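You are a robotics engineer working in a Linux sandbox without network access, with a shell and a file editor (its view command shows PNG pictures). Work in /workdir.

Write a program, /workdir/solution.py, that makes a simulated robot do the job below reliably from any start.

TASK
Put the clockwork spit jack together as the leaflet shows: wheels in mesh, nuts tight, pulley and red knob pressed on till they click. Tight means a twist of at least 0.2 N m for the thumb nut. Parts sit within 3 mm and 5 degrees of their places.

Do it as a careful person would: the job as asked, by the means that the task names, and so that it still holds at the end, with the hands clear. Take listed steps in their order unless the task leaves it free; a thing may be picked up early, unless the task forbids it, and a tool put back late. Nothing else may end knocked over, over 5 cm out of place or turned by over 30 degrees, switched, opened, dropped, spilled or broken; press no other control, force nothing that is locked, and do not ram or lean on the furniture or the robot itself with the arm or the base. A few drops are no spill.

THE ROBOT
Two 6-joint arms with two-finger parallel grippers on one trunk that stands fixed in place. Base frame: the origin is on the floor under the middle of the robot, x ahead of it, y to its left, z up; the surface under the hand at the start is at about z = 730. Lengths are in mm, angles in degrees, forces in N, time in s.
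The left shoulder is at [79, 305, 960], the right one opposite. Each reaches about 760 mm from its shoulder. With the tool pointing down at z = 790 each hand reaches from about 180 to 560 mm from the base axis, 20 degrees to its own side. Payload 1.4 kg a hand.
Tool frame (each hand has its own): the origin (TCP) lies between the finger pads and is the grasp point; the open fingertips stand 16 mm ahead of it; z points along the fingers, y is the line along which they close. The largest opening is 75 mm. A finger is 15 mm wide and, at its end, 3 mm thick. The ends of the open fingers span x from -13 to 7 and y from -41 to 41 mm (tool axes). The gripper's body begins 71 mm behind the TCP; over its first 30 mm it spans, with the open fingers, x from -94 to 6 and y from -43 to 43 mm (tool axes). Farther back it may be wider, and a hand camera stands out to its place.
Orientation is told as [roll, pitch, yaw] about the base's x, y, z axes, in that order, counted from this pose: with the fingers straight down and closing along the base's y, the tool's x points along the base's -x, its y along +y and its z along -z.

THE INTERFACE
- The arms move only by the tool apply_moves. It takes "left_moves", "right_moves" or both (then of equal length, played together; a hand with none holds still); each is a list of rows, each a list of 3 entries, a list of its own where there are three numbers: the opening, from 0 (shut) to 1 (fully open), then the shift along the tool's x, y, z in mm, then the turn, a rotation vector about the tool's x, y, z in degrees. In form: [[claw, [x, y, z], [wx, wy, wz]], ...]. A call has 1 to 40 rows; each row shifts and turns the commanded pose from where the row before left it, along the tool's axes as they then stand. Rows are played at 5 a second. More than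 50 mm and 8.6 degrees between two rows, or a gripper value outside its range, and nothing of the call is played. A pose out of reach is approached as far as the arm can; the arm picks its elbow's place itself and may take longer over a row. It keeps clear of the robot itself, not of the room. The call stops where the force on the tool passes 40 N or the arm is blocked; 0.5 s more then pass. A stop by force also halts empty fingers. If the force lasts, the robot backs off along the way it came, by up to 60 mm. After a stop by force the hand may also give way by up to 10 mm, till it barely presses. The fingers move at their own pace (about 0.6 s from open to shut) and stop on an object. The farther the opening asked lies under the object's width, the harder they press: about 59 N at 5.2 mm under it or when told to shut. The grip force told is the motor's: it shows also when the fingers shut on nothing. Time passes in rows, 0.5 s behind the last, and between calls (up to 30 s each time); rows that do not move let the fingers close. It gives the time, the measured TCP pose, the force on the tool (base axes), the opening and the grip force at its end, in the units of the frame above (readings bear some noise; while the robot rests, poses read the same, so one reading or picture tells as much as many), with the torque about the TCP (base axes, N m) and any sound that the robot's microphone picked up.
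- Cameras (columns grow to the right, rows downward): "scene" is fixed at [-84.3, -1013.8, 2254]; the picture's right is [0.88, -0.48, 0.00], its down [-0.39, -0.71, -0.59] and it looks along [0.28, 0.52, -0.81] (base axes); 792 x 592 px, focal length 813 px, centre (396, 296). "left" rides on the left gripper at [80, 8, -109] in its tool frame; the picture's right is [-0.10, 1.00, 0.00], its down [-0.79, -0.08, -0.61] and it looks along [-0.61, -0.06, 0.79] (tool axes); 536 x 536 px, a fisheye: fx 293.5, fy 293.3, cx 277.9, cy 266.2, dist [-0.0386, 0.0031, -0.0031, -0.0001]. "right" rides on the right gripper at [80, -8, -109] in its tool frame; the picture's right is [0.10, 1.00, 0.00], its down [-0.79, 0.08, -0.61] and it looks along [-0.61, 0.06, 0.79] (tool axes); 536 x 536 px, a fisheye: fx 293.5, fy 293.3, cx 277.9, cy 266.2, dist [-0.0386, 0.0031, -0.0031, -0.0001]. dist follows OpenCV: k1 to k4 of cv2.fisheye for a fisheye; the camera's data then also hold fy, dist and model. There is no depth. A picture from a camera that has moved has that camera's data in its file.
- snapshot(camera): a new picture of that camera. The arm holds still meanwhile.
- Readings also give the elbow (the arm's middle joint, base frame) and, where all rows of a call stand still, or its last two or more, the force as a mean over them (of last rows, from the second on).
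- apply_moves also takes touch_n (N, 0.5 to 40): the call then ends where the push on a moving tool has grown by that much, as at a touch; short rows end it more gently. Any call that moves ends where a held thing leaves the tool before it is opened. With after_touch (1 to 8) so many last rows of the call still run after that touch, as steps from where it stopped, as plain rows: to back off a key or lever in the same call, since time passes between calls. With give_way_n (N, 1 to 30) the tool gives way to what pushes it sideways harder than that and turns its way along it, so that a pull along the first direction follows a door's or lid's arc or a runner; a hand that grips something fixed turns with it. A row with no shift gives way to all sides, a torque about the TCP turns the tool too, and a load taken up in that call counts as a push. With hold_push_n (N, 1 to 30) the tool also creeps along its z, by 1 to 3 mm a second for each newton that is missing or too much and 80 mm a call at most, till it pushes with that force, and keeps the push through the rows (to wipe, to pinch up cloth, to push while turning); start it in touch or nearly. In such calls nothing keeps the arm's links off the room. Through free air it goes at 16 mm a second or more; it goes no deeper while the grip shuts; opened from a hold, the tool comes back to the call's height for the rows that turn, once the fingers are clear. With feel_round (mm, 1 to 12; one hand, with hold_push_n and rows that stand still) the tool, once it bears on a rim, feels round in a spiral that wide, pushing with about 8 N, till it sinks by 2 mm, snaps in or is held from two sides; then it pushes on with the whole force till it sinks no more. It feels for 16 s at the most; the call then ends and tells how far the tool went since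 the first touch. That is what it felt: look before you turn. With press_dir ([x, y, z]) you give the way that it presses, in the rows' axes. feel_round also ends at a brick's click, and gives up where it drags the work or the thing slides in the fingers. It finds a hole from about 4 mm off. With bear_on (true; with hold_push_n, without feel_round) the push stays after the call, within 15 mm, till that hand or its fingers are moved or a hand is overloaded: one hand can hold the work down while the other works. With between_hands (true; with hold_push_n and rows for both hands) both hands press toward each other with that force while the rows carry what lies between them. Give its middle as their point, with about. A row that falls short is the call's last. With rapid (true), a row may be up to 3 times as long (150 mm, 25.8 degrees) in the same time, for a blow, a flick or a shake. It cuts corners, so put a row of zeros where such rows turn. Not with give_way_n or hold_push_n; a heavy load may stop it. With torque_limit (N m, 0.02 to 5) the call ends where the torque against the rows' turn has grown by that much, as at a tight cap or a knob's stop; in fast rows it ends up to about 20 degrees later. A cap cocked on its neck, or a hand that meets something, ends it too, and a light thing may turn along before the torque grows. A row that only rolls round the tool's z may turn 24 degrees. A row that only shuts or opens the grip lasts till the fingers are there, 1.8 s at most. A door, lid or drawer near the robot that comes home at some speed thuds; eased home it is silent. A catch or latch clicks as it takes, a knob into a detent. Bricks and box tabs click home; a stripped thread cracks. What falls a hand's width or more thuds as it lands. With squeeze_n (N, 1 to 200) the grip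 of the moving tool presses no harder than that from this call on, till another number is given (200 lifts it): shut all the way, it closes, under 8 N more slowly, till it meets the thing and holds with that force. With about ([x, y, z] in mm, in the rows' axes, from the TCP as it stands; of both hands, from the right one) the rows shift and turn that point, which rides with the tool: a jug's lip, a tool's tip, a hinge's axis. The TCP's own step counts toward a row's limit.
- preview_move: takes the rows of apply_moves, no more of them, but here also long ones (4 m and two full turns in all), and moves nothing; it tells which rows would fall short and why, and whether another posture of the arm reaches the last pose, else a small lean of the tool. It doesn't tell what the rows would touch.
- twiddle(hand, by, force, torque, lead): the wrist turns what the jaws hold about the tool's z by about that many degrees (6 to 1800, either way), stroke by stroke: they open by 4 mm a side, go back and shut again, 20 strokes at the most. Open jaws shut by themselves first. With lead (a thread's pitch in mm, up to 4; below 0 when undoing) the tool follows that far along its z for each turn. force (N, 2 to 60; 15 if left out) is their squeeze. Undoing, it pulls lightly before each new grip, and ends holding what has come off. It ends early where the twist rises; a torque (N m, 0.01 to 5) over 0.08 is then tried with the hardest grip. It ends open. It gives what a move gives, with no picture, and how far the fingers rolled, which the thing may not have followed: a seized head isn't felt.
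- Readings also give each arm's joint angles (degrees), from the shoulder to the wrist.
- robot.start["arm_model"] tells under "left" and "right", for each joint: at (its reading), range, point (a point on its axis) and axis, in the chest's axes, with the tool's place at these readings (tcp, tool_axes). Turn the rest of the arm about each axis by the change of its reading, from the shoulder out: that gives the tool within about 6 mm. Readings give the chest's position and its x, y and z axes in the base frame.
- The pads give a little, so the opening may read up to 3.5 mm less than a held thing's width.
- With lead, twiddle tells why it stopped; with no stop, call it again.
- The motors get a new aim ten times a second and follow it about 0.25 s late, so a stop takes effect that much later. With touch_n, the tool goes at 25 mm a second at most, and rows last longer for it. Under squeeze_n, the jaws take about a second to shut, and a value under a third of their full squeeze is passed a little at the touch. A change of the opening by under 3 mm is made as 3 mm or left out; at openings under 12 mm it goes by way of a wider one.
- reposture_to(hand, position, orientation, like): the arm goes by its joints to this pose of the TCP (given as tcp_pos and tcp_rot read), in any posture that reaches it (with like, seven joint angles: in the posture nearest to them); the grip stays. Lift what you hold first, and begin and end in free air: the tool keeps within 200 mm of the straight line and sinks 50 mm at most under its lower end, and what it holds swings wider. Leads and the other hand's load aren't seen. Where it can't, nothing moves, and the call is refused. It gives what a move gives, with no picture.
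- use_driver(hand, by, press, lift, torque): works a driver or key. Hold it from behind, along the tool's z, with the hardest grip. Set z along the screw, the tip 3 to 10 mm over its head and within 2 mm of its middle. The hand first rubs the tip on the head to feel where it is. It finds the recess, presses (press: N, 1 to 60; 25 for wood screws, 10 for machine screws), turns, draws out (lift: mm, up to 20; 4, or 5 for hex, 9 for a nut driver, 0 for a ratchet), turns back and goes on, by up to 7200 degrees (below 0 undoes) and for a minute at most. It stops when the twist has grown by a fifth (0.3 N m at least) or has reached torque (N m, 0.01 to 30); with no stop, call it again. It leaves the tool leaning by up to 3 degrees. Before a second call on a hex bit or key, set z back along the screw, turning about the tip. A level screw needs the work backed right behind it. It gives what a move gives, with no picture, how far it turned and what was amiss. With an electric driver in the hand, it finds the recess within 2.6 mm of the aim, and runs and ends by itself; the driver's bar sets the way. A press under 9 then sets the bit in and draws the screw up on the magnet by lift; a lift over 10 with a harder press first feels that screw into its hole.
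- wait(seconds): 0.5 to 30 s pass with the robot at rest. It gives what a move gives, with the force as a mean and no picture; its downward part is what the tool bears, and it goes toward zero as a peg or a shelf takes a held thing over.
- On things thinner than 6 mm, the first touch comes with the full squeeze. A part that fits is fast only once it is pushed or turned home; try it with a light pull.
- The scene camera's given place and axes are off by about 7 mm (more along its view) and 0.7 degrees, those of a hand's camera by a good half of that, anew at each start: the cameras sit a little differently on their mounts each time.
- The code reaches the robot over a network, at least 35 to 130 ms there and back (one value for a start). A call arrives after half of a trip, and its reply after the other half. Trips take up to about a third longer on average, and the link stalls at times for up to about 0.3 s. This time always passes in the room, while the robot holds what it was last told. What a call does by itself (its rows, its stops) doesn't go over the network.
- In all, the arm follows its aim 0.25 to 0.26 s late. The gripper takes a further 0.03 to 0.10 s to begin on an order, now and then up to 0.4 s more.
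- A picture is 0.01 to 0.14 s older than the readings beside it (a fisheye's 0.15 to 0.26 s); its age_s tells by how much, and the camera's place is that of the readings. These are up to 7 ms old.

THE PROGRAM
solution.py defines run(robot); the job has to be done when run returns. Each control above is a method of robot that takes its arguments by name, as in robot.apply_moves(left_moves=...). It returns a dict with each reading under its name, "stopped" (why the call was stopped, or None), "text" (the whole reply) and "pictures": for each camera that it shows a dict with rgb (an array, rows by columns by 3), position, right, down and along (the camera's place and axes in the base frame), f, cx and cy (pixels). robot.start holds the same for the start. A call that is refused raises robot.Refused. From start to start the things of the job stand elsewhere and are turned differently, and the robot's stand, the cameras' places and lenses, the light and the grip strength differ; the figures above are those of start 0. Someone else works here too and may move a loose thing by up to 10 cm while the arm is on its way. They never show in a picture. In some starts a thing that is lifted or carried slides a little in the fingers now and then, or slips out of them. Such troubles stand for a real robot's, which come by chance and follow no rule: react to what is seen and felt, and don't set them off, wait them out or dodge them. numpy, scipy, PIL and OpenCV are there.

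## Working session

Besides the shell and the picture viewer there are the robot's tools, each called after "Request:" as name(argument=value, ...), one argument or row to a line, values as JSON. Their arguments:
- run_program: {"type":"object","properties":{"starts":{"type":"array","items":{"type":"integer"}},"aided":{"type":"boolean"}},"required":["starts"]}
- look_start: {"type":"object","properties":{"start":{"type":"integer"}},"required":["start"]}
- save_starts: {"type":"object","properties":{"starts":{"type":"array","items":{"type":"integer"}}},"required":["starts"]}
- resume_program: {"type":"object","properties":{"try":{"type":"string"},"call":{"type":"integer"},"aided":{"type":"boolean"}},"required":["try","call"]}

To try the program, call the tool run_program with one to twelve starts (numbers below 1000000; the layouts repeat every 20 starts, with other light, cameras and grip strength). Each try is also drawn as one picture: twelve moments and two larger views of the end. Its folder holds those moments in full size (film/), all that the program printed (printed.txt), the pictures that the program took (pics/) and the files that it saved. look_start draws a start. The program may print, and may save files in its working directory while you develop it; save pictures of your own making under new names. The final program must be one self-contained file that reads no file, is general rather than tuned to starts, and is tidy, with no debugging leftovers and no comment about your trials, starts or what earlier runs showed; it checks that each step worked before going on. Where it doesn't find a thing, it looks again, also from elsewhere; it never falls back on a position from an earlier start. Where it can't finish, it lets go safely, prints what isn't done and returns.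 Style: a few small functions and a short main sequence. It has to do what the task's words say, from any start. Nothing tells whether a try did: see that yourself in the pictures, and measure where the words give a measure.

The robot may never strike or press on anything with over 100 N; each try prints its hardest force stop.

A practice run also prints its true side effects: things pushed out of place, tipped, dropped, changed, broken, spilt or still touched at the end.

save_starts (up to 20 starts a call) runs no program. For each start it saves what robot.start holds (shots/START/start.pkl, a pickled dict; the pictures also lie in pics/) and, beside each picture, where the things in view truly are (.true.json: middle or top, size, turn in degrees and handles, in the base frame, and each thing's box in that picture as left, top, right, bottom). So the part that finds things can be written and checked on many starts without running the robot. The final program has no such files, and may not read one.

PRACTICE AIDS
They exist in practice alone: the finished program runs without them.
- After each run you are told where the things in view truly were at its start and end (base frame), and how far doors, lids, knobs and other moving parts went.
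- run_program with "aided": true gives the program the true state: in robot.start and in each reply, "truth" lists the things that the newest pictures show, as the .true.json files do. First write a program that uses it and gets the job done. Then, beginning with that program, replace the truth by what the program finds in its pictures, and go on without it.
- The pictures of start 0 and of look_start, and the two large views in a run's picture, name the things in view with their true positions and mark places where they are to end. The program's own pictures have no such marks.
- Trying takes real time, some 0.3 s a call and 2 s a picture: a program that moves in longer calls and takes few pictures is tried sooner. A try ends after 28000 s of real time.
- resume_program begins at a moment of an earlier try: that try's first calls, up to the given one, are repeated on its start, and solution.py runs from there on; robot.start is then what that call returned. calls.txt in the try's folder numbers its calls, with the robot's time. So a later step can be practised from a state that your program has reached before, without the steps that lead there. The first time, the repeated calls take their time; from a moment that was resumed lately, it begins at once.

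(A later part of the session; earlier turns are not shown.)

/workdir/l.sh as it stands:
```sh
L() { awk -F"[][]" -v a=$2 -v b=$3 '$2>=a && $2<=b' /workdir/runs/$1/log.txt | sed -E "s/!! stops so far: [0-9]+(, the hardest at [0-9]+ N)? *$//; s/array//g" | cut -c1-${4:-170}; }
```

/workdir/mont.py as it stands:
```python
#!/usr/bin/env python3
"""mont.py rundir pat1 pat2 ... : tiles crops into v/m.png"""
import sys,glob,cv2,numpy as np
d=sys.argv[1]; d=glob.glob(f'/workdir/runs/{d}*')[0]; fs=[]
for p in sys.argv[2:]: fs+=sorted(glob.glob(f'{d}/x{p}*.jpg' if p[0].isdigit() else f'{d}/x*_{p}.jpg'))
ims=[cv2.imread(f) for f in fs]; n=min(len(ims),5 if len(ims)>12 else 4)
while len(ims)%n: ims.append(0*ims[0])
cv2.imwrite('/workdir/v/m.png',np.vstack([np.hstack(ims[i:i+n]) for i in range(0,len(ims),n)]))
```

```bash
cd /workdir && . ./l.sh; L 056_start78 883 1104 190 | grep '##' | grep -v 'way in\|## at\|next' | cut -c1-180; echo; L 056_start94 1047 1151 190 | grep -v anchor | cut -c1-170
```

```text
[883] ## jack 0.53 [-0.5  1.   0.4 -0.2 -0.1  0.1]
[883] ## height pawl 1 [(0.34, -0.5), (0.17, 3.0), (0.19, 6.7), (0.16, 8.3), (0.12, 11.0), (0.14, -0.5), (0.21, -0.5), (0.19, -0.3), (0.17, -0.5), (0.2, -0.4), (0.2, -0.5), (0.25, 
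[883] ## ===== s13 clock 1936.0 cpu 126 MB 425 13:07
[896] ## inspect key 80 ((1.52917170250977, 1.2438488865864288), 101)
[896] ## plan key 101 cost 2.4 27.2 85
[899] ## approach key right 59 [ 0.1  0.1  0.  -0.1  0.1  0.7] 12.4 [ 0.  11.   8.1] [-0.  -0.9  0.3]
[907] ## in hand (0.57, 86, ([-0.1, -0. ,  0.1, -0. , -0.3,  0. ])) (0.63, 91, ([-0.8, -0.1,  1.4,  0.1, -0.3, -0.2])) 
[910] ## in hand (0.56, 82, ([-0.2,  0.1,  0.2, -0. , -0.2,  0.2])) (0.59, 80, ([-1.2,  0.1,  1.8,  0. , -0.4,  0.2])) 
[912] ## down [ 5.1  0.5 23.8  0.2 -1.5  0.3] [-2.2 -0.3 13.5]
[927] ## inspect key 142 ((19.143853439970204, 32.59268409170843), 81)
[927] ## plan key 81 cost 6.9 41.7 85
[930] ## approach key right 178 [ 0.9 -0.7 -0.2  0.   0.2 -0.3] 12.4 [ -0.  -13.6  11.4] [ 0.   1.  -0.2]
[936] ## in hand (0.7, 195, ([-0.6,  0. ,  0.2, -0.1,  0.5,  0.4])) (0.7, 197, ([-0.5,  0. ,  0.4, -0.1,  0.9,  0.4])) 
[940] ## in hand (0.61, 232, ([ 0.1,  0.1,  0.3,  0.2,  0.4, -0.3])) (0.63, 232, ([ 0.1,  0. ,  0.4,  0.2,  0.5, -0.3])) 
[942] ## down [-1.8 -1.6  0.5 -0.2  0.1 -0.1] [-0.1 -0.5  2.5]
[958] ## inspect key 120 ((6.191096396918879, 29.16648474782847), 99)
[958] ## plan key 99 cost 2.0 25.0 85
[961] ## approach key right 71 [ 1.4  0.4 -0.4 -0.1 -0.7  0.2] 12.4 [ 0.  10.5  6.1] [-0.  -1.   0.2]
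[967] ## in hand (0.66, 247, ([-0.6,  0. ,  0.5, -0.1, -0.2,  0.4])) (0.66, 252, ([-0.7,  0. ,  0.5, -0.1, -1.1,  0.4])) 
[971] ## in hand (0.63, 219, ([-0.2,  0.1,  0.4, -0.1, -0.3, -0. ])) (0.62, 218, ([-0.3,  0.1,  0.6, -0.1,  0. ,  0. ])) 
[973] ## down [ 1.1 -1.2 21.3 -0.8 -0.5 -0.1] [-1.5  2.5 10.7]
[988] ## inspect key 155 ((14.339855206152537, 26.24417936958819), 83)
[988] ## plan key 83 cost 7.0 41.8 85
[991] ## approach key right 186 [ 0.8 -0.5  0.  -0.2  0.4 -0. ] 12.4 [ -0.  -13.6  11.4] [ 0.   1.  -0.2]
[996] ## in hand (0.68, 185, ([-0.4,  0.1,  0.2, -0.2,  0.1,  0.3])) (0.69, 183, ([-0.6,  0.1,  0.4, -0.1, -0.1,  0.4])) 
[1000] ## in hand (0.63, 230, ([ 0. , -0. , -0. , -0. , -0.2, -0.1])) (0.62, 234, ([-0.1, -0.1,  0.1, -0. , -0.4, -0. ])) 
[1002] ## down [-1.2 -1.1  0.2 -0.2  0.3 -0.1] [-0.1  1.   3.7]
[1018] ## inspect key 121 ((5.6135948408093785, 26.374147975552955), 99)
[1018] ## plan key 99 cost 2.0 25.1 85
[1021] ## approach key right 73 [ 1.   0.6 -0.4 -0.3 -0.6  0.1] 12.4 [ 0.  10.5  6.1] [-0.  -1.   0.2]
[1028] ## in hand (0.63, 257, ([-0.6,  0.1,  0.7, -0. , -0.5,  0.4])) (0.64, 259, ([-0.8,  0.1,  1. , -0. , -0.6,  0.3])) 
[1032] ## in hand (0.68, 247, ([-0.2, -0. ,  0.3,  0. ,  0.3, -0. ])) (0.68, 249, ([-0.2, -0. ,  0.7,  0. ,  1.4,  0. ])) 
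[1034] ## down [ 0.6  0.2 18.8 -0.8 -0.3 -0. ] [-3.3  2.  10.6]
[1037] ## TROUBLE the key doesn't come to lie right
[1049] ## inspect key 151 ((14.224276443034372, 20.253943153967864), 100)
[1049] ## plan key 100 cost 12.0 10.4 85
[1053] ## approach key right 239 [ 1.   0.  -0.2 -0.  -0.3 -0. ] 44.8 [ 0.  12.  37.5] [-0.  -0.9 -0.3]
[1061] ## in hand (0.79, 301, ([-0.9, -0.1,  0.3, -0. , -0.2, -0.2])) (0.79, 293, ([-1. , -0.1,  0.5,  0. , -0.2, -0.2])) 
[1065] ## in hand (0.63, 255, ([-0.1, -0. ,  0.2, -0. , -0.2, -0.1])) (0.66, 257, ([-0.5,  0. ,  0.9, -0.1, -0.4, -0.1])) 
[1067] ## down [ 1.7  1.5  0.2  0.4 -0.4 -0.2] [-0.2  0.   2. ]
[1070] ## plan key 0 cost 1.3 0.2 1
[1076] ## approach key left 65 [-1.  -4.3 -0.  -0.1 -0.   0.1] 4.6 [-1.3  0.  43.9] [ 0.2  0.  -1. ]
[1082] ## in hand (0.58, 62, ([ 0.2, -0.1, -0.1,  0. , -0.2,  0.1])) (0.56, 38, ([-1.1, -0.2,  2.1, -0. , -5.2, -0.2])) 
[1085] ## in hand (0.56, 52, ([ 0. ,  0.1, -0.1, -0.2, -0.3,  0. ])) (0.52, 50, ([-0. ,  0.1, -0.4, -0.2, -2.8,  0.2])) 
[1085] ## jack 0.55 [ 0.2 -2.1  1.8 -0.3  0.2  0. ]
[1089] ## tap [0. 0.] -0.0 [ 0.6 -1.3 -1.2] [ 0.1 -0.1  3.4] 0.0
[1093] ## tap [0. 0.] -1.0 [-2.5  1.2 -1. ] [-0.5 -0.2  6.8] 0.0
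[1098] ## tap [0. 0.] -1.0 [ -0.3   0.4 -12.9] [-0.2 -1.2  2.1] 15258.12
[1099] ## slide 0 [0. 0.] -4 [-0.4  0.2 -1.3] [-0.   0.1  0.2] [0.4 0.  5.1]
[1099] ## end [-0.4  0.2 -1.3 -0.   0.1  0.2]
[1103] ## jack 0.55 [-0.5 -0.3 -0.2 -0.3  0.3 -0.1]
[1103] ## height key 1 [(0.51, -0.3), (0.5, 1.0), (0.38, 5.2), (0.33, 8.4), (0.31, 12.1)] [-0.4  0.2 -0.3  0.1  0.4 -0.8]
[1103] ## ===== s14 clock 2396.4 cpu 170 MB 432 13:12
[1103] ## plan pulley 0 cost 2.2 0.7 1

[1047] ## jack 0.56 [-0.1  0.2  0.4  0.  -0.1 -0. ]
[1047] ## height key 1 [(0.55, -0.5), (0.5, 0.8), (0.42, 5.0), (0.34, 9.1), (0.32, 11.9)] [-0.1  0.1 -0.5 -0.1  0.5  0.6]
[1047] ## ===== s14 clock 2289.1 cpu 162 MB 484 13:10
[1049] l 33  [296.9, 478.4, 931.5] F [1.0, 2.0, 0.3] M [0.01, 0.0, -0.03] w 18.9 0.0 
[1051] r 40  [430.2, -200.3, 868.4] F [-0.1, 0.0, 0.7] M [-0.02, 0.0, 0.0] w 74.8 0.0 
[1052] r 16  [429.0, -149.7, 780.8] F [-0.4, -0.7, 0.6] M [-0.05, 0.0, 0.0] w 74.8 0.0 
[1055] r 37  [428.6, -134.4, 811.0] F [0.9, 0.0, 1.3] M [0.02, 0.02, -0.02] w 74.8 0.1 
[1058] r 22  [429.2, -160.1, 816.5] F [1.6, 0.7, -0.3] M [0.0, 0.0, 0.02] w 74.8 0.1 
[1061] r 25  [405.4, -135.2, 812.1] F [-2.3, -1.0, 0.6] M [0.03, -0.05, -0.01] w 74.8 0.0 
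[1062] ## way up pulley 31 4 [129.  72.]
[1062] ## way up pulley 31 4 [133.  75.]
[1062] ## inspect pulley 89 ((0.17230353954395478, 1.141285760853846), 31)
[1062] ## plan pulley 31 cost 1.8 0.7 1
[1064] r 40  [337.0, -458.6, 930.5] F [1.3, -1.4, 1.0] M [0.03, 0.02, 0.04] w 74.8 0.0 
[1065] r 6  [321.0, -475.4, 933.5] F [1.5, -0.2, 1.2] M [0.03, 0.04, 0.04] w 74.8 0.0 
[1067] l 40  [513.4, 118.0, 886.1] F [-3.1, 1.5, -0.2] M [-0.02, 0.02, -0.09] w 44.0 0.1 
[1068] l 29  [394.5, -169.4, 783.4] F [-1.0, 0.9, 1.6] M [0.05, 0.0, -0.03] w 44.0 0.2 
[1069] ## approach pulley left 122 [ 0.5  0.2 -0.8  0.8  1.   0.5] 30.2 [-1.3  0.  18.9] [ 0.2  0.  -1. ]
[1069] ## way in [0. 0. 0.]
[1070] l 2  [400.9, -166.7, 767.4] F [-1.5, 3.7, 0.5] M [-0.01, 0.02, 0.02] w 44.0 0.1 
[1071] l 2  [398.0, -170.3, 766.2] F [-1.0, 1.5, 0.6] M [0.0, 0.01, 0.02] w 44.0 0.0 
[1072] l 2  [397.7, -171.3, 768.2] F [1.4, -1.4, -0.5] M [-0.02, -0.01, 0.0] w 44.0 0.0 
[1073] l 3  [396.7, -171.4, 754.6] F [-0.1, 1.2, 1.0] M [0.04, 0.02, 0.01] w 44.0 0.1 
[1073] ## at [1.  0.1 2.2] [-0.  -0.2 -0.1  0.   0.  -0. ]
[1074] l 1 {'squeeze_n': 60} [398.0, -173.5, 754.7] F [-0.4, 0.3, -0.4] M [0.01, 0.0, -0.02] w 28.6 53.4 
[1075] l 4  [399.9, -175.1, 776.7] F [2.0, -3.5, -1.6] M [0.0, 0.0, 0.03] w 28.6 54.2 
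[1076] ## in hand (0.59, 110, ([-2.6, -0. , -0.7, -0. , -1.1,  0. ])) (0.67, 102, ([ -4.3,   0.3,  -3.9,  -0.1, -39.3,   0. ])) 
[1076] ## next True 3.2 0
[1076] ## next True 3.2 0
[1078] l 40  [344.5, -0.2, 889.2] F [2.9, -3.5, -0.3] M [0.01, 0.0, 0.01] w 28.6 54.2 
[1079] l 12  [327.4, 24.2, 846.5] F [-0.8, 0.7, 1.8] M [0.0, 0.02, -0.03] w 28.6 54.3 
[1080] ## in hand (0.47, 51, ([ 0. , -0. , -0.2,  0.1,  0.3, -0. ])) (0.47, 51, ([ 0.5,  0. , -0.7,  0. ,  0.9,  0. ])) 
[1080] ## jack 0.52 [-2.1 -0.2 -0.7  0.  -0.2 -0.5]
[1081] l 4  [324.7, 21.6, 834.4] F [0.9, -0.1, 1.5] M [0.03, 0.03, -0.04] w 28.6 53.8 
[1082] l 5  [326.3, 22.8, 829.3] F [-0.3, 1.0, 4.8] M [0.02, -0.03, 0.01] w 28.6 53.8 
[1082] ## tap [0. 0.] 0.0 [-0.3 -0.3 -1.2] [-0.3  1.   4.8] 0.03
[1083] l 2  [327.0, 22.8, 833.3] F [-2.4, 1.8, -0.5] M [-0.07, -0.01, 0.02] w 28.6 53.9 
[1084] l 2  [328.0, 21.4, 833.2] F [-0.8, 2.0, 0.0] M [0.01, -0.01, -0.02] w 28.6 53.9 
[1085] l 5  [327.3, 21.6, 825.3] F [0.2, 0.4, 0.4] M [-0.03, 0.01, -0.04] w 28.6 54.1 
[1086] l 3  [328.0, 22.8, 822.1] F [-0.1, -0.7, 3.2] M [0.02, 0.02, 0.05] w 28.6 53.7 
[1086] ## tap [ 1.  -1.5] -0.9 [ 1.4 -0.2 -8.4] [-0.1 -0.7  3.2] 1332.32
[1087] l 1  [328.0, 23.2, 821.4] F [0.6, -1.4, 9.7] M [0.04, 0.03, 0.01] w 28.6 53.9 
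[1087] ## press 6 [ 1.3  0.1 -0.6] [ 0.6 -1.4  9.7]
[1088] l 1  [326.3, 22.1, 821.2] F [2.2, -2.0, 10.2] M [-0.03, 0.09, 0.04] w 28.6 53.6 
[1088] ## press 9 [ 1.3  0.8 -1.4] [ 2.2 -2.  10.2]
[1089] l 1  [326.1, 22.3, 820.7] F [2.9, -1.9, 13.8] M [-0.04, 0.07, 0.01] w 28.6 54.1 
[1089] ## press 12 [ 1.1  1.  -1.9] [ 2.9 -1.9 13.8]
[1090] l 1  [327.2, 23.9, 819.7] F [-1.5, 0.5, 16.7] M [0.0, -0.05, -0.01] w 28.6 53.6 
[1090] ## press 15 [ 0.5  1.  -2.9] [-1.5  0.5 16.7]
[1091] l 1  [326.4, 23.2, 819.5] F [1.4, 0.1, 19.7] M [-0.07, 0.11, -0.02] w 28.6 53.9 
[1091] ## press 18 [ 0.6  1.  -2.8] [ 1.4  0.1 19.7]
[1092] l 1  [325.6, 22.6, 819.2] F [-0.9, 0.7, 22.4] M [-0.09, 0.09, -0.04] w 28.6 54.4 
[1092] ## press 21 [ 0.7  1.  -2.8] [-0.9  0.7 22.4]
[1093] l 1  [324.1, 23.9, 817.9] F [0.5, 0.2, 26.0] M [-0.06, 0.1, 0.02] w 28.6 53.8 
[1093] ## press 24 [-0.7  2.6 -4.1] [ 0.5  0.2 26. ]
[1094] l 1  [323.5, 24.2, 817.7] F [2.0, -1.1, 24.9] M [0.01, 0.27, -0.06] w 28.6 53.5 
[1094] ## press 27 [-1.3  3.  -4.8] [ 2.  -1.1 24.9]
[1095] l 1  [322.2, 25.4, 813.4] F [1.8, 0.7, 29.7] M [-0.1, 0.26, 0.0] w 28.6 54.0 
[1095] ## press 30 [-2.5  4.1 -8.5] [ 1.8  0.7 29.7]
[1095] ## TROUBLE the pulley doesn't click
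[1096] ## in hand (0.36, 22, ([ 0. , -0.1, -0.1,  0. , -0.1, -0. ])) (0.47, 22, ([ -4.5,  -0.6,   1.4,   0.2, -38.3,   0. ])) 
[1097] l 13  [324.6, 27.5, 877.5] F [-0.1, 0.8, -0.1] M [-0.05, -0.06, -0.01] w 28.6 54.4 
[1097] ## next False 2.2 15
[1099] l 40  [495.5, 158.9, 863.6] F [2.0, -1.4, 1.0] M [0.03, 0.01, -0.03] w 28.6 53.9 
[1100] l 9  [494.1, 157.6, 781.2] F [0.7, 0.0, 1.6] M [0.02, 0.02, -0.05] w 28.6 53.8 
[1101] ## in hand (0.6, 99, ([ 0.2,  0.1, -0.4, -0.2,  0. ,  0. ])) (0.61, 100, ([-0.3,  0.1,  0.2, -0.2, -0.5,  0.1])) 
[1102] l 3  [491.5, 157.7, 766.0] F [-3.8, 0.9, 0.6] M [-0.02, -0.02, 0.02] w 28.6 54.1 
[1103] l 5  [490.4, 156.9, 761.1] F [0.3, 0.4, 4.1] M [0.06, 0.04, 0.01] w 28.6 54.0 
[1103] ## down [-5.4  1.6 -0.8  0.3  1.2 -0.1] [0.3 0.4 4.1]
[1104] l 1  [489.6, 158.7, 762.4] F [-0.8, -0.2, -0.8] M [0.0, -0.06, -0.01] w 28.6 54.3 
[1105] l 1  [490.7, 158.1, 762.2] F [1.1, 0.0, -0.7] M [0.02, 0.06, -0.04] w 44.6 0.0 
[1106] l 5  [490.3, 158.8, 786.9] F [-0.5, -0.4, -1.4] M [-0.03, 0.0, 0.0] w 44.6 0.1 
[1108] l 40  [480.9, 160.9, 861.8] F [-1.8, 1.0, -0.3] M [-0.06, -0.01, 0.04] w 74.5 0.0 
[1109] l 10  [488.4, 158.9, 791.0] F [-1.1, -0.5, 0.6] M [0.01, 0.05, 0.03] w 74.5 0.1 
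[1112] l 32  [486.7, 145.3, 822.5] F [0.8, 0.0, 1.0] M [0.04, 0.01, 0.01] w 74.5 0.0 
[1115] l 23  [502.7, 130.9, 818.5] F [-2.9, 0.8, 0.1] M [-0.01, -0.02, -0.03] w 74.5 0.0 
[1118] l 20  [506.5, 179.9, 819.0] F [2.7, -1.1, -0.1] M [-0.01, 0.03, -0.01] w 74.5 0.1 
[1119] ## way up pulley 0 4 [167. 111.]
[1119] ## way up pulley 0 4 [167. 111.]
[1119] ## inspect pulley 151 ((4.231673683891087, 14.966247175429723), 0)
[1119] ## plan pulley 0 cost 1.9 0.7 1
[1121] l 24  [487.3, 157.3, 787.0] F [1.9, -1.0, -1.2] M [0.03, 0.03, 0.05] w 44.6 0.1 
[1122] ## approach pulley left 144 [-0.   0.3  0.  -0.  -0.   0. ] 30.2 [-1.3  0.  18.9] [ 0.2  0.  -1. ]
[1122] ## way in [0. 0. 0.]
[1123] l 2  [488.7, 163.8, 772.9] F [-1.1, -0.5, 0.8] M [-0.05, 0.03, 0.06] w 44.6 0.0 
[1124] l 2  [486.9, 159.4, 770.3] F [-2.0, 0.9, 1.0] M [0.0, 0.03, -0.03] w 44.6 0.0 
[1125] l 2  [489.7, 157.1, 773.3] F [-0.1, 0.5, -0.5] M [-0.02, 0.04, 0.04] w 44.6 0.1 
[1126] l 2  [487.8, 162.9, 773.5] F [0.4, -1.0, -0.3] M [0.0, -0.02, 0.03] w 44.6 0.0 
[1127] l 2  [486.5, 159.0, 772.6] F [-1.9, 0.9, 0.2] M [0.04, -0.01, -0.01] w 44.6 0.0 
[1128] l 4  [485.9, 158.3, 758.8] F [-1.3, 0.0, 1.1] M [0.07, -0.03, -0.03] w 44.6 0.0 
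[1129] l 2  [488.0, 162.8, 759.8] F [1.4, -0.4, -1.1] M [-0.02, 0.0, 0.03] w 44.6 0.1 
[1130] l 2  [487.9, 158.0, 760.2] F [0.4, 0.7, -0.1] M [0.0, 0.04, -0.04] w 44.6 0.0 
[1130] ## at [0.4 0.7 1.2] [ 0.  -0.1 -0.2 -0.   0.  -0. ]
[1131] l 1 {'squeeze_n': 60} [487.9, 157.8, 760.4] F [1.3, -0.2, 0.1] M [-0.03, 0.0, 0.01] w 28.6 54.5 
[1132] l 4  [488.3, 157.8, 781.1] F [0.4, -1.1, -1.3] M [-0.03, -0.03, -0.01] w 28.6 53.9 
[1133] ## in hand (0.66, 144, ([-0.6, -0.1, -0.3,  0.1,  0.4,  0. ])) (0.65, 141, ([-0.6, -0.1, -0.3,  0. ,  0.4,  0. ])) 
[1133] ## next True 1.1 0
[1133] ## next True 1.1 0
[1135] l 37  [325.4, 18.6, 847.9] F [-0.3, 0.0, 0.2] M [0.01, 0.01, 0.01] w 28.6 53.8 
[1136] ## in hand (0.52, 48, ([ 0. , -0. , -0. , -0. ,  0.4,  0. ])) (0.46, 54, ([-1.1,  0. ,  1.4,  0.1, -1.3, -0.2])) 
[1136] ## jack 0.56 [ 2.5  1.5  0.   0.  -0.1  0.5]
[1137] l 4  [331.4, 23.2, 835.7] F [-0.6, 0.4, 0.6] M [0.01, 0.03, 0.02] w 28.6 54.1 
[1138] l 5  [330.8, 23.6, 831.6] F [-0.4, 0.1, 5.6] M [-0.01, 0.05, 0.05] w 28.6 54.3 
[1138] ## tap [0. 0.] 0.0 [-0.3  1.1 -0.5] [-0.4  0.1  5.6] 0.02
[1139] l 2  [327.6, 20.1, 835.3] F [0.3, -0.3, -1.2] M [-0.04, -0.05, -0.05] w 28.6 54.5 
[1140] l 2  [331.3, 20.6, 835.9] F [-2.0, 2.1, -0.9] M [-0.01, 0.0, 0.05] w 28.6 53.7 
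[1141] l 2  [333.0, 21.6, 835.1] F [0.1, -1.1, 0.6] M [0.0, 0.0, 0.01] w 28.6 54.1 
[1142] l 5  [328.9, 20.0, 826.7] F [1.1, 0.2, 1.0] M [0.0, 0.04, 0.02] w 28.6 53.7 
[1143] l 2  [329.5, 19.9, 824.2] F [-0.2, -0.7, 2.0] M [0.06, 0.03, -0.03] w 28.6 53.7 
[1143] ## tap [ 0. -1.] -0.4 [ 0.1 -1.  -8. ] [-0.2 -0.7  2. ] 3019.79
[1144] l 1  [328.8, 20.2, 823.4] F [-2.0, 2.3, 6.4] M [-0.04, -0.01, -0.04] w 28.6 53.7 
[1144] ## press 6 [-0.6 -0.6 -0.3] [-2.   2.3  6.4]
[1145] l 1  [330.0, 21.1, 822.9] F [0.1, 0.2, 10.8] M [0.01, -0.05, -0.02] w 28.6 54.4 
[1145] ## press 9 [-0.8 -1.1 -0.8] [ 0.1  0.2 10.8]
[1146] l 1  [329.6, 20.9, 822.5] F [0.9, -0.8, 14.5] M [-0.02, 0.02, -0.02] w 28.6 53.4 
[1146] ## press 12 [-0.9 -1.  -1.4] [ 0.9 -0.8 14.5]
[1147] l 1  [329.2, 21.4, 821.3] F [-0.8, 0.7, 16.8] M [0.0, -0.02, -0.01] w 28.6 54.1 !! heard: snap
[1147] ## press 15 [-1.2 -0.4 -2.4] [-0.8  0.7 16.8]
[1147] ## end [-1.2 -0.4 -2.4  0.1  0.1  0.1]
[1148] l 2  [330.7, 21.0, 823.5] F [1.6, -2.0, 0.4] M [0.08, 0.03, 0.0] w 28.6 53.6 
[1149] l 1  [330.4, 21.5, 823.2] F [-0.1, 0.3, 0.1] M [-0.01, 0.0, -0.02] w 43.7 0.1 
[1150] l 5  [330.2, 23.0, 849.2] F [-0.3, 0.5, -1.2] M [-0.03, -0.08, -0.02] w 43.7 0.1 
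[1151] ## jack 0.54 [-0.5 -1.   1.  -0.1 -0.1 -0.2]
[1151] ## height pulley 1 [(0.47, -0.2), (0.36, 0.4), (0.1, 5.8), (0.11, 9.6), (0.12, 12.2)] [ 0.3 -0.4 -0.2  0.4  0.2 -0. ]
[1151] ## ===== s15 clock 2496.9 cpu 170 MB 484 13:12
[1151] ## plan bell 0 cost 1.6 0.4 1
```

```bash
cd /workdir && cat src/75_seat.py
```

```text
# ---------------------------------------------------------------- putting parts on their pegs

PRESSED = pulley, knob
HOME = 2.7     # a part that comes this near to its height is down
TIGHT = 0.42   # the twist on a nut to go for, with the wrist's friction


def seat_pose(frame_pose, seat, yaw=0.0):
    return frame_pose @ pose([*seat.at, seat.height], turn(UP, yaw))


def seat_stop(bench, seat):
    poses = np.concatenate([seat_pose(bench.frame.T, seat, yaw) @ seat.kind.twins for yaw in seat.yaws])
    return Stop(poses, 0.0, bench.relief().rise(seat.kind.shape, poses[0]), True)


def jack_in(bench, view, without=None):
    """The frame's pose as one view shows it; a part to do without counts only as being in the way."""
    jack, blockers = bench.jack(without), [without.body] if without else []
    trust = trust_about(bench.frame.T, view.T, [1.5, 1.5, 1.5, 0.3, 0.3, 0.3])
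    spread = np.linalg.inv(trust) + np.diag(np.square([5, 5, 0, 0, 0, 3]))
    T, share, _ = fit(jack, bench.frame.T, [view], np.linalg.inv(spread), (6, 4, 3, 2, 1.5, 1, 1, 0.7, 0.7), blockers)
    say('jack', round(share, 2), gap(T, bench.frame.T))
    snap(view, bench.frame.middle, 130, [(jack, T), *blockers], f'jack {share:.2f}')
    if share < 0.32:
        bench.frame.sure = False
        raise Stuck("the frame isn't where it was")
    return T


def follow_jack(bench, view, without=None):
    """Takes over where a view shows the jack to stand, but not how aslant; gives the pose as seen."""
    seen = jack_in(bench, view, without)
    bench.move_jack(nudged(bench.frame.T, gap(seen, bench.frame.T) * [1, 1, 1, 0, 0, 1]))
    return seen


def height_over(bench, thing, views):
    """How much higher a part on the jack sits than it should, the share of its edges that the views show there, and its pose."""
    for view in views:
        view.T = bench.frame.T @ inverse(jack_in(bench, view, thing)) @ view.T
    bodies, spread = bench.bodies_near(thing.middle, thing), np.array([0.7, 0.7, 1.5, 0.7, 0.7, 3])
    guesses = [raised(thing.T, height) for height in range(0, 13, 3)]
    guesses += [thing.T @ pose(R=turn(UP, yaw)) for yaw in range(-56, 17, 8) if yaw and thing.kind is pawl]
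    fits = [fit(thing.shape, guess, views, spread, (2, 1.5, 1, 0.7), bodies) for guess in guesses]
    T, share, _ = max(fits, key=lambda found: found[1] * (1.3 if (found[0] - thing.T)[2, 3] < HOME else 1))
    say('height', thing.kind.name, len(views), [(round(f[1], 2), (f[0] - thing.T)[2, 3].round(1)) for f in fits], gap(T, thing.T))
    snap(views[0], thing.middle, thing.shape.radius + 25, [(thing.shape, T)], f'seated {share:.2f}')
    return carry(T - thing.T, thing.shape.corners)[:, 2].max(), share, T


def home_of(bench, seat, T):
    """Where a part that is turned like T has to end on a seat."""
    return seat_pose(bench.frame.T, seat, heading((inverse(bench.frame.T) @ T)[:3, 0]) if len(seat.yaws) > 1 else seat.yaws[0])


def left_on(bench, seat, T):
    """Where such a part comes to rest when it is let go on its peg: a nut stays on top of its thread."""
    return raised(home_of(bench, seat, T), (seat.lead - seat.sink) * (seat.kind is nut))


def askew(thing, T):
    """Whether a part that is seen at T points the wrong way; only the pawl is free to."""
    return thing.kind is pawl and abs(gap(T, thing.T)[5]) > 3.5


def is_home(bench, thing, views=()):
    """Whether a part sits on its peg as it should by now; where it doesn't, it is taken to be as it is seen."""
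    thing.T, thing.sure = thing.T if thing.kind is nut else home_of(bench, thing.seat, thing.T), True
    height, share, T = height_over(bench, thing, views) if views else (0, 0, None)
    if height > HOME - 0.5 or share < 0.3 or askew(thing, T):
        height, share, T = height_over(bench, thing, look_round(bench, thing.middle, 170))
    if share < 0.2:
        bench.things.remove(thing)
        bench.lost[thing.kind] = thing.middle
        raise Stuck(f"the {thing.kind.name} isn't on its peg")
    home = thing.clicked if thing.kind in PRESSED else height < HOME and not askew(thing, T)
    thing.T = thing.T if home else T
    return home


def hover(bench, arm, seat):
    """Hangs a held part over its peg and measures both; gives the pose that it is to end in."""
    stop, goal = next_stop(bench, arm, [seat_stop(bench, seat)])
    place = inverse(bench.frame.T) @ goal
    bench.go(arm, eased(arm, raised(goal, stop.rise + 6) @ inverse(arm.held)))
    view = arm.look()
    in_hand(arm, view)
    arm.thing.T = arm.part
    return seat.kind.nearest(follow_jack(bench, view, arm.thing) @ place, arm.part)


def tap_in(arm, seat, goal):
    """Taps a part on its peg's tip, each time at the likeliest place, till it slips over it; gives its offset from the goal then."""
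    tip, errors = raised(goal, seat.lead), np.stack(np.meshgrid(*[np.arange(-6, 6.1, 0.5)] * 3, indexing="ij"), -1)
    along = errors @ unit(tip[:3, 3] - (arm.tool() @ arm.camera())[:3, 3])    # a camera errs most along its line of sight
    odds = (1 + ((errors ** 2).sum(-1) - along ** 2) / 6 + along ** 2 / 24) ** -3.5
    aside = 0.0
    for _ in range(round(20 / seat.catch ** 2) + 8):
        rim = (odds * errors[..., 2]).sum() / odds.sum()
        wish = errors[:, :, 0, :2].reshape(-1, 2)[cv2.GaussianBlur(odds.sum(2), (0, 0), 2).argmax()] + aside
        steer(arm, tip, [*wish, rim + 4])
        arm.settle(pose([*wish, rim + 3]) @ tip @ inverse(arm.held), 1.0, arm.held[:3, 3], 2)
        at = steer(arm, tip, [*wish, rim - 5], 2)
        if at[2] < rim - 1.5:
            at = steer(arm, tip, [*at[:2], rim - 9], 2)
        caught, below = 0.9 * np.exp(-((errors - at)[..., :2] ** 2).sum(-1) ** 2 / seat.catch ** 4) + 0.003, errors[..., 2] - at[2]
        inside = odds * caught * (1 + (np.minimum(below, 7) - seat.sink) ** 2 / 3) ** -3
        if np.linalg.norm(at[:2] - wish) > 9:
            break
        odds = odds * (1 - caught) * (1 + below ** 2 / 3) ** -3
        say('tap', wish, round(rim, 1), at, arm.force, (inside.sum() / odds.sum()).round(2))
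        if inside.sum() > 4 * odds.sum():
            return at + seat.lead * UP
        aside = 2.5 * (inside.sum() > 0.5 * odds.sum() and not aside)    # where it may be in, a tap beside the hole tells the tip's height
        odds += inside
    raise Stuck(f"the {seat.kind.name} doesn't find its peg")


def slide_home(arm, seat, goal, at):
    """Lowers a part along its peg; where it catches, a toothed one is turned to and fro and any other shifted."""
    kind, toothed = seat.kind, seat.kind in (large_wheel, small_wheel, fly)
    for k in range(13):
        twist = (-1) ** k * ((k + 1) // 2 % 3) * (8 if toothed else {bridge: 1.5, ratchet: 4, key: 4}.get(kind, 0))
        aside, turned = turn(UP, 135 * k)[:2, 0] * min(2 * k, 4) * (not toothed), goal @ pose(R=turn(UP, twist))
        for height in np.r_[np.arange((was := at[2]) - (12 if k == 0 else 5), 6, -12), -4 if k == 0 else -2]:
            at = steer(arm, turned, [*0.7 * at[:2] + aside, height])
            say('slide', twist, aside, round(height), at, gap(arm.part, goal)[3:], arm.force)
            if at[2] > height + 4:
                break
        low = min(HOME, 1.3 + 0.3 * k) if toothed else HOME    # teeth that stand on teeth hold it only a little higher
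        if np.linalg.norm(at[:2]) > 12 or at[2] < low and (kind is not bridge or k > 2 and was - at[2] < 0.7):
            break
    if np.linalg.norm(at[:2]) > 12 or at[2] > np.clip(seat.lead - 10, HOME, 11):    # from well down its peg it may still drop home
        raise Stuck(f"the {kind.name} doesn't go home")


def press_home(arm, goal, at):
    """Presses a part on, harder and harder, till it clicks."""
    for arm.push in range(6, 31, 3):
        at = steer(arm, goal, at - UP)
        say('press', arm.push, at, arm.force)
        if arm.thing.clicked:
            return
    raise Stuck(f"the {arm.thing.kind.name} doesn't click")


def mount(bench, arm, seat):
    """Puts the part in a hand on its seat; a nut only on top of its thread."""
    thing, goal = arm.thing, hover(bench, arm, seat)
    at = tap_in(arm, seat, goal)
    if seat.kind in PRESSED:
        press_home(arm, goal, at)
    elif seat.kind is not nut:
        slide_home(arm, seat, goal, at)
    say('end', gap(arm.part, goal))
    thing.seat = seat
    let_go(bench, arm, left_on(bench, seat, arm.part))
    if not is_home(bench, thing, [arm.look()]) and seat.kind is not nut:
        raise Stuck(f"the {thing.kind.name} doesn't sit right")
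    return thing


def sweep(bench, arm, thing):
    """The longest run of free tool poses that grip a nut and go clockwise round it, 8 degrees apart."""
    grip, turns = pose([0, 0, 22], FINGERS_DOWN), np.arange(0, 720, 8)
    poses = np.array([thing.T @ pose(R=turn(UP, -angle)) @ grip for angle in turns])
    free = (arm.ease(poses) > 5) & (bench.relief(without=thing).hand_room(poses, 36) > 1.0)
    ends = np.flatnonzero(np.diff(np.r_[0, free, 0])).reshape(-1, 2)
    first, last = ends[np.diff(ends).argmax()] if len(ends) else (0, 0)
    return poses[first:min(last, first + 30)]


def twist_on(arm, thing):
    """The torque about a nut's axis that the hand bears."""
    return arm.torque[2] + np.cross(arm.tool()[:3, 3] - thing.T[:3, 3], arm.force)[2] / 1000


def regrip(arm, poses, squeeze):
    """Turns the open hand back through the poses and shuts it at the first."""
    here = np.argmin([np.linalg.norm(arm.solve(T) - arm.joints) for T in poses])
    arm.follow([arm.solve(T) for T in poses[here::-1]], free=True)
    if np.linalg.norm(arm.settle(poses[0], 1.5, tries=2)) > 6:
        raise Stuck("the fingers don't get round the nut")
    arm.grip(0, squeeze_n=squeeze)
    if abs(arm.width - 24.5) > 3.5:
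        raise Stuck("the fingers missed the nut")


def ease_off(arm):
    arm.relax()
    arm.grip(35)


def tighten(arm, thing, poses):
    """Turns a nut on by small steps, feeling the twist; tells whether it is tight."""
    regrip(arm, poses, 60)
    twists = []
    for angle in range(4, min(8 * len(poses), 81), 4):
        arm.follow([arm.solve(nudged(poses[0], np.r_[0, 0, 0, -angle * UP], thing.T[:3, 3]))])
        twists.append(twist_on(arm, thing))
        if twists[-1] > TIGHT:
            break
    say('tighten', np.round(twists, 2).tolist())
    ease_off(arm)
    return min(twists[-2:]) > 0.75 * TIGHT


def screw_down(bench, thing):
    """Spins a nut down its thread, stroke by stroke, and tightens it."""
    arm = max(bench.arms, key=lambda arm: len(sweep(bench, arm, thing)) - np.linalg.norm(arm.tool()[:3, 3] - thing.middle) / 100)
    if len(poses := sweep(bench, arm, thing)) < 6:
        raise Stuck("there is no room to turn a nut")
    bench.go(arm, raised(poses[len(poses) // 2], 30), 35)
    follow_jack(bench, arm.look())
    poses, turned, home = sweep(bench, arm, thing), 0, seat_pose(bench.frame.T, thing.seat)
    arm.settle(raised(poses[len(poses) // 2], 15), 1.5)
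    arm.move(poses[len(poses) // 2], 4)
    while turned < 9 * 360:
        regrip(arm, poses, 25)
        stopped = arm.follow([arm.solve(raised(T, -1.5 * (turned < 360) - k / 45)) for k, T in enumerate(poses)], torque_limit=0.15)
        stroke = 8 * np.argmin([np.linalg.norm(arm.solve(T) - arm.joints) for T in poses]) + 8
        say('stroke', turned, stroke, stopped, (arm.tool() - poses[0])[:3, 3], arm.force, twist_on(arm, thing).round(2))
        ease_off(arm)
        turned += stroke
        thing.T = raised(thing.T, -min(stroke / 360, (thing.T - home)[2, 3]))
        poses = sweep(bench, arm, thing)
        likely = stopped and (stroke < 40 or (thing.T - home)[2, 3] < 2.5)
        if (likely or turned > 7 * 360) and tighten(arm, thing, poses):
            thing.T = home
            arm.move(raised(arm.tool(), 30), 6)
            if is_home(bench, thing, [arm.look()]):
                return
            raise Stuck("a nut sits too high")
    arm.move(raised(arm.tool(), 30), 6)
    height, _, T = height_over(bench, thing, look_round(bench, thing.middle, 170))
    if height > 4.5:
        thing.T, thing.sure, thing.seat = T, False, None
    raise Stuck("a nut doesn't come tight")
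```

```bash
cd /workdir && . ./l.sh; L 056_start78 905 916 190; L 056_start78 969 975 190;  L 056_start78 1130 1165 190 | grep '##'; grep '## found' runs/056_start78/log.txt | tail -8; python3 mont.py 056_start78 0896 0910 0927 0971 0988 1032 1049 1134 1146
```

```text
[905] r 1 {'squeeze_n': 60} [454.7, -520.4, 748.5] F [2.4, -1.7, -0.2] M [-0.01, 0.01, 0.0] w 12.0 55.4 
[906] r 4  [456.2, -518.8, 768.4] F [1.7, 0.2, -1.8] M [-0.04, -0.01, -0.02] w 12.0 55.3 
[907] ## in hand (0.57, 86, ([-0.1, -0. ,  0.1, -0. , -0.3,  0. ])) (0.63, 91, ([-0.8, -0.1,  1.4,  0.1, -0.3, -0.2])) 
[907] ## next False 27.3 101
[908] r 0 anchor [456.3, -518.8, 768.8] F [-0.1, 0.1, -0.1] M [0.0, -0.03, 0.01] w 12.0 54.9 
[909] r 29  [499.5, -304.4, 787.3] F [-1.1, 0.2, 4.9] M [-0.02, -0.05, 0.01] w 12.0 55.1 
[910] ## in hand (0.56, 82, ([-0.2,  0.1,  0.2, -0. , -0.2,  0.2])) (0.59, 80, ([-1.2,  0.1,  1.8,  0. , -0.4,  0.2])) 
[911] r 5  [501.1, -308.1, 783.6] F [-1.4, 0.6, 9.4] M [-0.18, -0.07, -0.07] w 12.0 54.5 
[912] r 15  [501.2, -308.4, 782.4] F [-2.2, -0.3, 13.5] M [-0.21, -0.07, -0.03] w 12.0 54.9 
[912] ## down [ 5.1  0.5 23.8  0.2 -1.5  0.3] [-2.2 -0.3 13.5]
[913] r 1  [501.5, -307.7, 783.2] F [1.3, 0.4, 2.5] M [-0.07, -0.03, 0.02] w 12.0 55.3 
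[914] r 1  [500.1, -308.3, 782.8] F [-1.0, 0.2, 2.7] M [-0.04, -0.09, -0.04] w 27.9 0.0 
[915] r 5  [499.3, -308.6, 803.2] F [-1.6, -0.1, -0.2] M [-0.03, -0.03, -0.05] w 27.9 0.0 
[916] r 0 anchor [499.3, -307.6, 804.1] F [0.5, -0.1, -1.0] M [0.02, 0.01, -0.01] w 27.9 0.1 
[969] r 40  [498.4, -308.7, 837.9] F [-4.6, -0.3, -0.5] M [0.04, 0.0, -0.02] w 12.2 54.9 
[970] r 10  [505.5, -309.1, 785.8] F [-0.1, 0.3, 3.1] M [-0.05, -0.01, -0.02] w 12.2 55.4 
[971] ## in hand (0.63, 219, ([-0.2,  0.1,  0.4, -0.1, -0.3, -0. ])) (0.62, 218, ([-0.3,  0.1,  0.6, -0.1,  0. ,  0. ])) 
[972] r 4  [505.7, -309.1, 783.7] F [-1.8, 0.2, 7.3] M [-0.13, -0.08, 0.01] w 12.2 54.5 
[973] r 14  [505.8, -311.4, 781.4] F [-1.5, 2.5, 10.7] M [-0.16, -0.03, 0.0] w 12.2 55.2 
[973] ## down [ 1.1 -1.2 21.3 -0.8 -0.5 -0.1] [-1.5  2.5 10.7]
[974] r 1  [506.3, -312.1, 782.2] F [1.8, 0.5, 2.3] M [-0.04, -0.04, -0.03] w 12.2 54.7 
[975] r 1  [506.3, -312.0, 782.0] F [0.8, -0.1, 0.1] M [-0.02, 0.01, 0.01] w 28.1 0.1 
[1130] ## jack 0.52 [-0.2  0.9 -0.2  0.   0.   0.1]
[1130] ## height pulley 1 [(0.7, 0.1), (0.67, 0.6), (0.45, 2.5), (0.16, 10.1), (0.24, 12.5)] [-0.3  0.4  0.1 -0.2  0.1  0.1]
[1130] ## ===== s15 clock 2445.6 cpu 173 MB 432 13:12
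[1130] ## plan bell 0 cost 1.6 0.4 1
[1134] ## approach bell right 0 False 15.8 [-1.3  0.  38.4] [ 0.2  0.  -1. ]
[1134] ## TROUBLE the bell isn't where it was
[1146] ## inspect bell 0 False
[1146] ## TROUBLE the bell isn't where it was
[1158] ## review red knob 64
[1158] ## found bell 224 [ 545.  -304.4  756.7] 0
[1158] ## plan bell 0 cost 1.6 0.4 1
[1161] ## approach bell right 177 [-0.9 -0.9 -0.4  0.1  0.1 -0. ] 15.8 [-1.3  0.  38.4] [ 0.2  0.  -1. ]
[1161] ## way in [0. 0. 0.]
[1165] ## at [-0.3 -0.9  1.2] [-0.  -0.2  0.3 -0.2 -0.1  0.1]
[135] ## found pillar 97 [541.2 406.6 758.1] 0
[135] ## found ratchet 77 [430.3 135.3 746.7] 0
[135] ## found thumb nut 98 [ 475.8 -387.1  748.5] 0
[135] ## found thumb nut 74 [ 475.  -254.9  752.1] 36
[135] ## found pawl 69 [ 473.4 -120.   746.3] 0
[135] ## found red knob 64 [ 478.7 -167.6  750.3] 0
[192] ## found spring barrel 256 [585.5 141.4 769.3] 0
[1158] ## found bell 224 [ 545.  -304.4  756.7] 0
```

View /workdir/v/m.png

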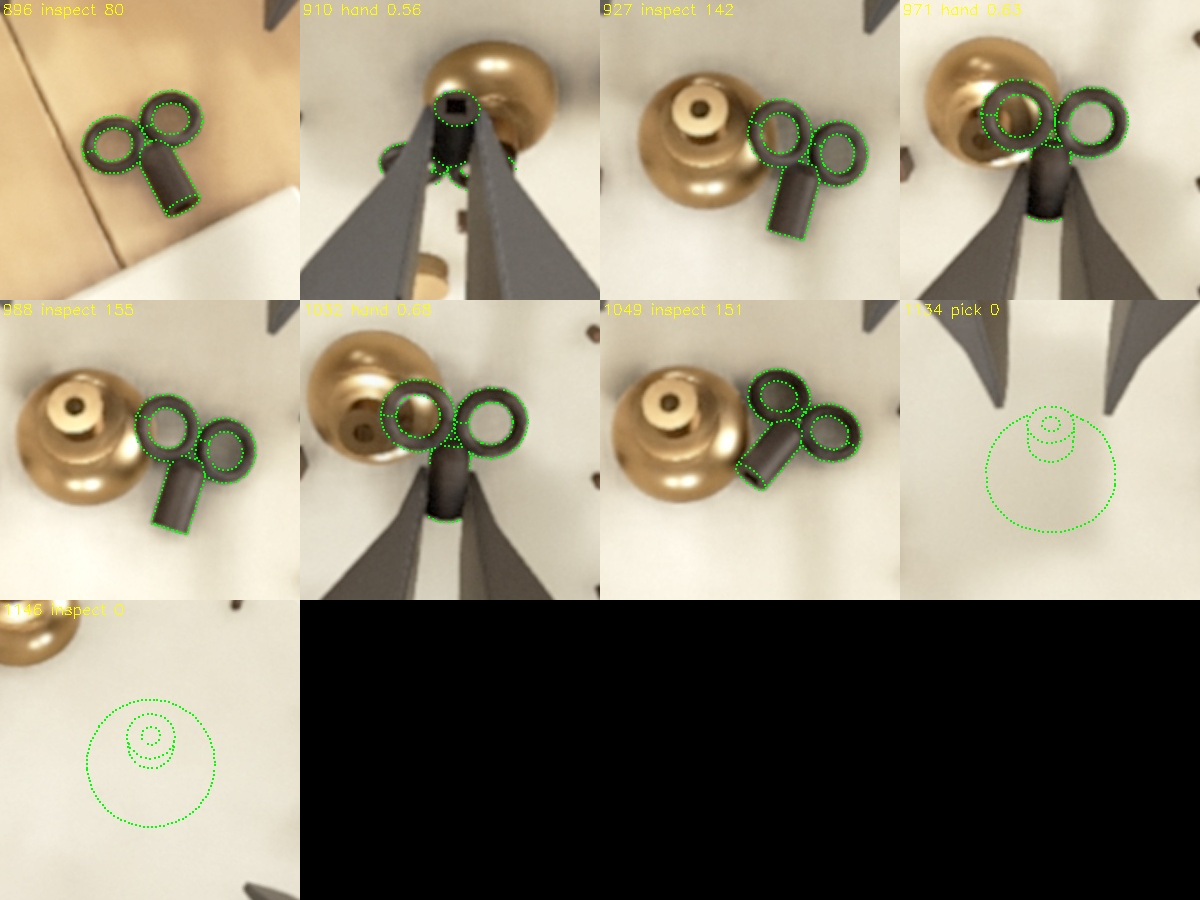

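```bash
cd /workdir && cat src/65_plan.py
```

```text
# ---------------------------------------------------------------- choosing grasps

Stop = namedtuple("Stop", "poses extra rise final")    # poses to put a part in next, and what each costs from there on
TO_WRIST = unit(np.array([-44.0, 0, -215]))    # a push along this line doesn't bend the wrist
REGRASP = 4.0    # what one more move costs
FREE = 55        # the least radius of a free spot
SITE = np.array([310, 0])    # where both hands work with ease
LEDGES = [(ARBOR[0] - 20, 0, PLATE + 23.5), (15, 0, DECK), (-88, 13, DECK)]    # on the barrel and on the bridge


def hardship(arm, relief, grasps, poses, rise, pushed=False, least=-1.0):
    """How awkward each of the grasps is with the part at each of the poses."""
    tools = poses[None] @ np.array([grasp.T for grasp in grasps])[:, None]
    cost = np.full(tools.shape[:2], np.inf)
    for width in {grasp.width for grasp in grasps}:
        ok = np.array([grasp.width == width for grasp in grasps])[:, None] & (tools[..., 2, 2] < -0.3) & (np.abs(tools[..., 2, 1]) < 0.55)
        ok[ok] = carry_all(tools[ok], WRIST.corners[::2])[..., 2].min(1) > TABLE_TOP + 6
        ease = np.minimum(arm.ease(tools[ok]), arm.ease(pose([0, 0, rise]) @ tools[ok]) + 2)
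        ok[ok] = ease > 4
        ease, tool = ease[ease > 4], tools[ok]
        room = relief.hand_room(tool, width + GAPS[0])
        room[room < 1] = np.maximum(room[room < 1], np.minimum(relief.hand_room(tool[room < 1], width + GAPS[-1]), 2) / 2 - 0.5)
        free = (room >= least) & (not pushed or relief.hand_room(tool, width) > -3.5)    # on the jack, shut fingers need room too
        aslant = (25 if pushed else 1) * (1 - (tool[:, 2, :3] @ TO_WRIST) ** 2)
        cramped = 2 / np.maximum(room, 1) + 3 * np.maximum(1 - room, 0)
        cost[ok] = np.where(free, (12 / ease) ** 2 + cramped + aslant + 8 * tool[:, 2, 1] ** 2, np.inf)
    return cost + sum(REGRASP * (np.linalg.norm((tools - T) * [1, 1, 1, 0.02], axis=(2, 3)) < 0.7) for T in arm.shunned)


def taking(bench, relief, kind, poses):
    """For each arm and grasp: what it costs to take a part at the best of some poses that are all the same, and that pose."""
    cost = np.concatenate([hardship(arm, relief, kind.grasps, poses, 25) for arm in bench.arms])
    return cost.min(1) + np.tile([grasp.flaw for grasp in kind.grasps], 2), poses[cost.argmin(1)]


def leaving(bench, relief, kind, stop):
    """For each arm and grasp, what it costs to put a part at a stop."""
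    return np.concatenate([hardship(arm, relief, kind.grasps, stop.poses, stop.rise, stop.final) + stop.extra for arm in bench.arms]).min(1)


def resting(shape, spot, R):
    """The pose in which a thing with these axes touches down with its middle over the spot."""
    middle = R @ shape.middle
    return pose([spot[0] - middle[0], spot[1] - middle[1], spot[2] - (shape.corners @ R[2]).min()], R)


def rests(bench, thing, spots, lying, risk=0.0):
    """Stops on the spots: upright or nearly; if lying, also as the part lies now, and on its side if that is head down."""
    kind, yaws, relief = thing.kind, [turn(UP, yaw) for yaw in range(0, 360, 30)], bench.relief(without=thing)
    axes = yaws[:max(1, 12 // len(kind.spins))]
    if lying:
        axes = axes + [yaw @ thing.T[:3, :3] for yaw in yaws if not upright(thing.T, 40)]
        axes = axes + [yaw @ turn([1, 0, 0], kind.prone) for yaw in yaws if thing.T[2, 2] < -0.35]
    for spot, R in product(spots, axes):
        tilts = [tilt for tilt in (0, -15, 15, -30, 30) if abs(tilt) <= kind.lean]
        spins = [spin for spin in kind.spins[:, :3, :3] if R[2, 2] > 0.7 or abs((R @ spin)[2, 1]) < 0.3 or len(kind.spins) < 5]
        poses = [resting(kind.shape, spot, R @ spin @ turn([0, 1, 0], tilt)) for tilt in tilts for spin in spins]
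        if kind.shape.radius < FREE or relief.room(raised(poses[0], 8.5)[None], kind.shape.skin(5.0))[0] >= 8:
            yield Stop(np.array(poses), np.repeat(risk + (spot[2] < MAT_TOP - 1) + np.abs(tilts) / 10, len(spins)), 25, False)


def free_spots(bench, thing):
    """Level places with room round them, handy for either arm: on the mat, where parts show best, and on the table."""
    top, half = bench.relief(without=thing).tops[0].reshape(Relief.SIZE)[::3, ::3], max(FREE, round(0.65 * thing.shape.radius))
    places = np.dstack([np.stack(np.indices(top.shape), -1) * 3.0 + Relief.LOW, top])
    on_table = (np.abs(carry(inverse(bench.mat.T), places)[..., :2]) < TABLE_HALF - half - 20).all(-1)
    window = cv2.getStructuringElement(cv2.MORPH_ELLIPSE, (2 * (half // 3) + 1,) * 2)
    free = on_table & (cv2.dilate(top, window) - cv2.erode(top, window) < 1) & (np.linalg.norm(places[..., :2] - SITE, axis=2) > 230)
    floors = [places[free & (np.abs(top - height) < 1)] for height in (MAT_TOP, TABLE_TOP)]
    return [floor[np.linalg.norm((floor[:, :2] - [330, y]) * [1, 0.6], axis=1).argmin()]
            for floor in floors if len(floor) for y in (280, -280)]


def ledges(bench, thing):
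    """Free places on the jack, where a slim part can be stood up with the hand far aslant."""
    relief, foot = bench.relief(thing), thing.shape.corners[thing.shape.corners[:, 2] < 16]
    spots = carry(bench.frame.T, LEDGES)
    return [spot for spot in spots
            if relief.room(pose(spot + UP)[None], foot)[0] > 0 > relief.room(pose(spot - UP)[None], np.zeros((1, 3)))[0]]


def plan(bench, thing, goal):
    """The arm and grasp that begin the easiest way to bring a part to the goal, and the stops on such ways."""
    kind, stops = thing.kind, [goal]
    first, starts = taking(bench, bench.relief(), kind, thing.T @ kind.twins)
    relief = bench.relief(without=thing)
    onward = leaving(bench, relief, kind, goal)
    if (first + onward).min() > 2.2 * REGRASP and kind is not frame:
        stages = [*rests(bench, thing, free_spots(bench, thing), True), *rests(bench, thing, ledges(bench, thing), False, REGRASP)]
        puts = [leaving(bench, relief, kind, stop) for stop in stages]
        takes = [taking(bench, relief, kind, stop.poses[stop.extra == stop.extra.min()])[0] for stop in stages]
        for _ in range(3):
            further = [REGRASP + (take + onward).min() for take in takes]
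            onward = np.min([onward] + [put + cost for put, cost in zip(puts, further)], 0)
        stops += [stop._replace(extra=stop.extra + cost) for stop, cost in zip(stages, further)]
    best = np.argmin(first + onward)
    say('plan', kind.name, round(angle_between(thing.T[:3, 2], UP)), 'cost', first[best].round(1), onward[best].round(1), len(stops))
    if not np.isfinite(first[best] + onward[best]):
        thing.sure = False
        raise Stuck(f"no grasp brings the {kind.name} to its place")
    thing.T = starts[best]
    return bench.arms[best // len(kind.grasps)], kind.grasps[best % len(kind.grasps)], stops


def next_stop(bench, arm, stops):
    """The best of the stops for a part as it lies in the hand, and its pose there."""
    grasp, relief = Grasp(inverse(arm.held), round(arm.width + 1), 0), bench.relief()
    costs = [hardship(arm, relief, [grasp], stop.poses, stop.rise, stop.final, -3)[0] + stop.extra for stop in stops]
    stop, cost = min(zip(stops, costs), key=lambda pair: pair[1].min())
    say('next', stop.final, cost.min().round(1), round(angle_between(stop.poses[cost.argmin()][:3, 2], UP)))
    if not np.isfinite(cost.min()):
        raise Stuck(f"the {arm.thing.kind.name} can't be put down as it is held")
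    arm.wish = stop.poses[cost.argmin()] @ grasp.T
    return stop, stop.poses[cost.argmin()]
```

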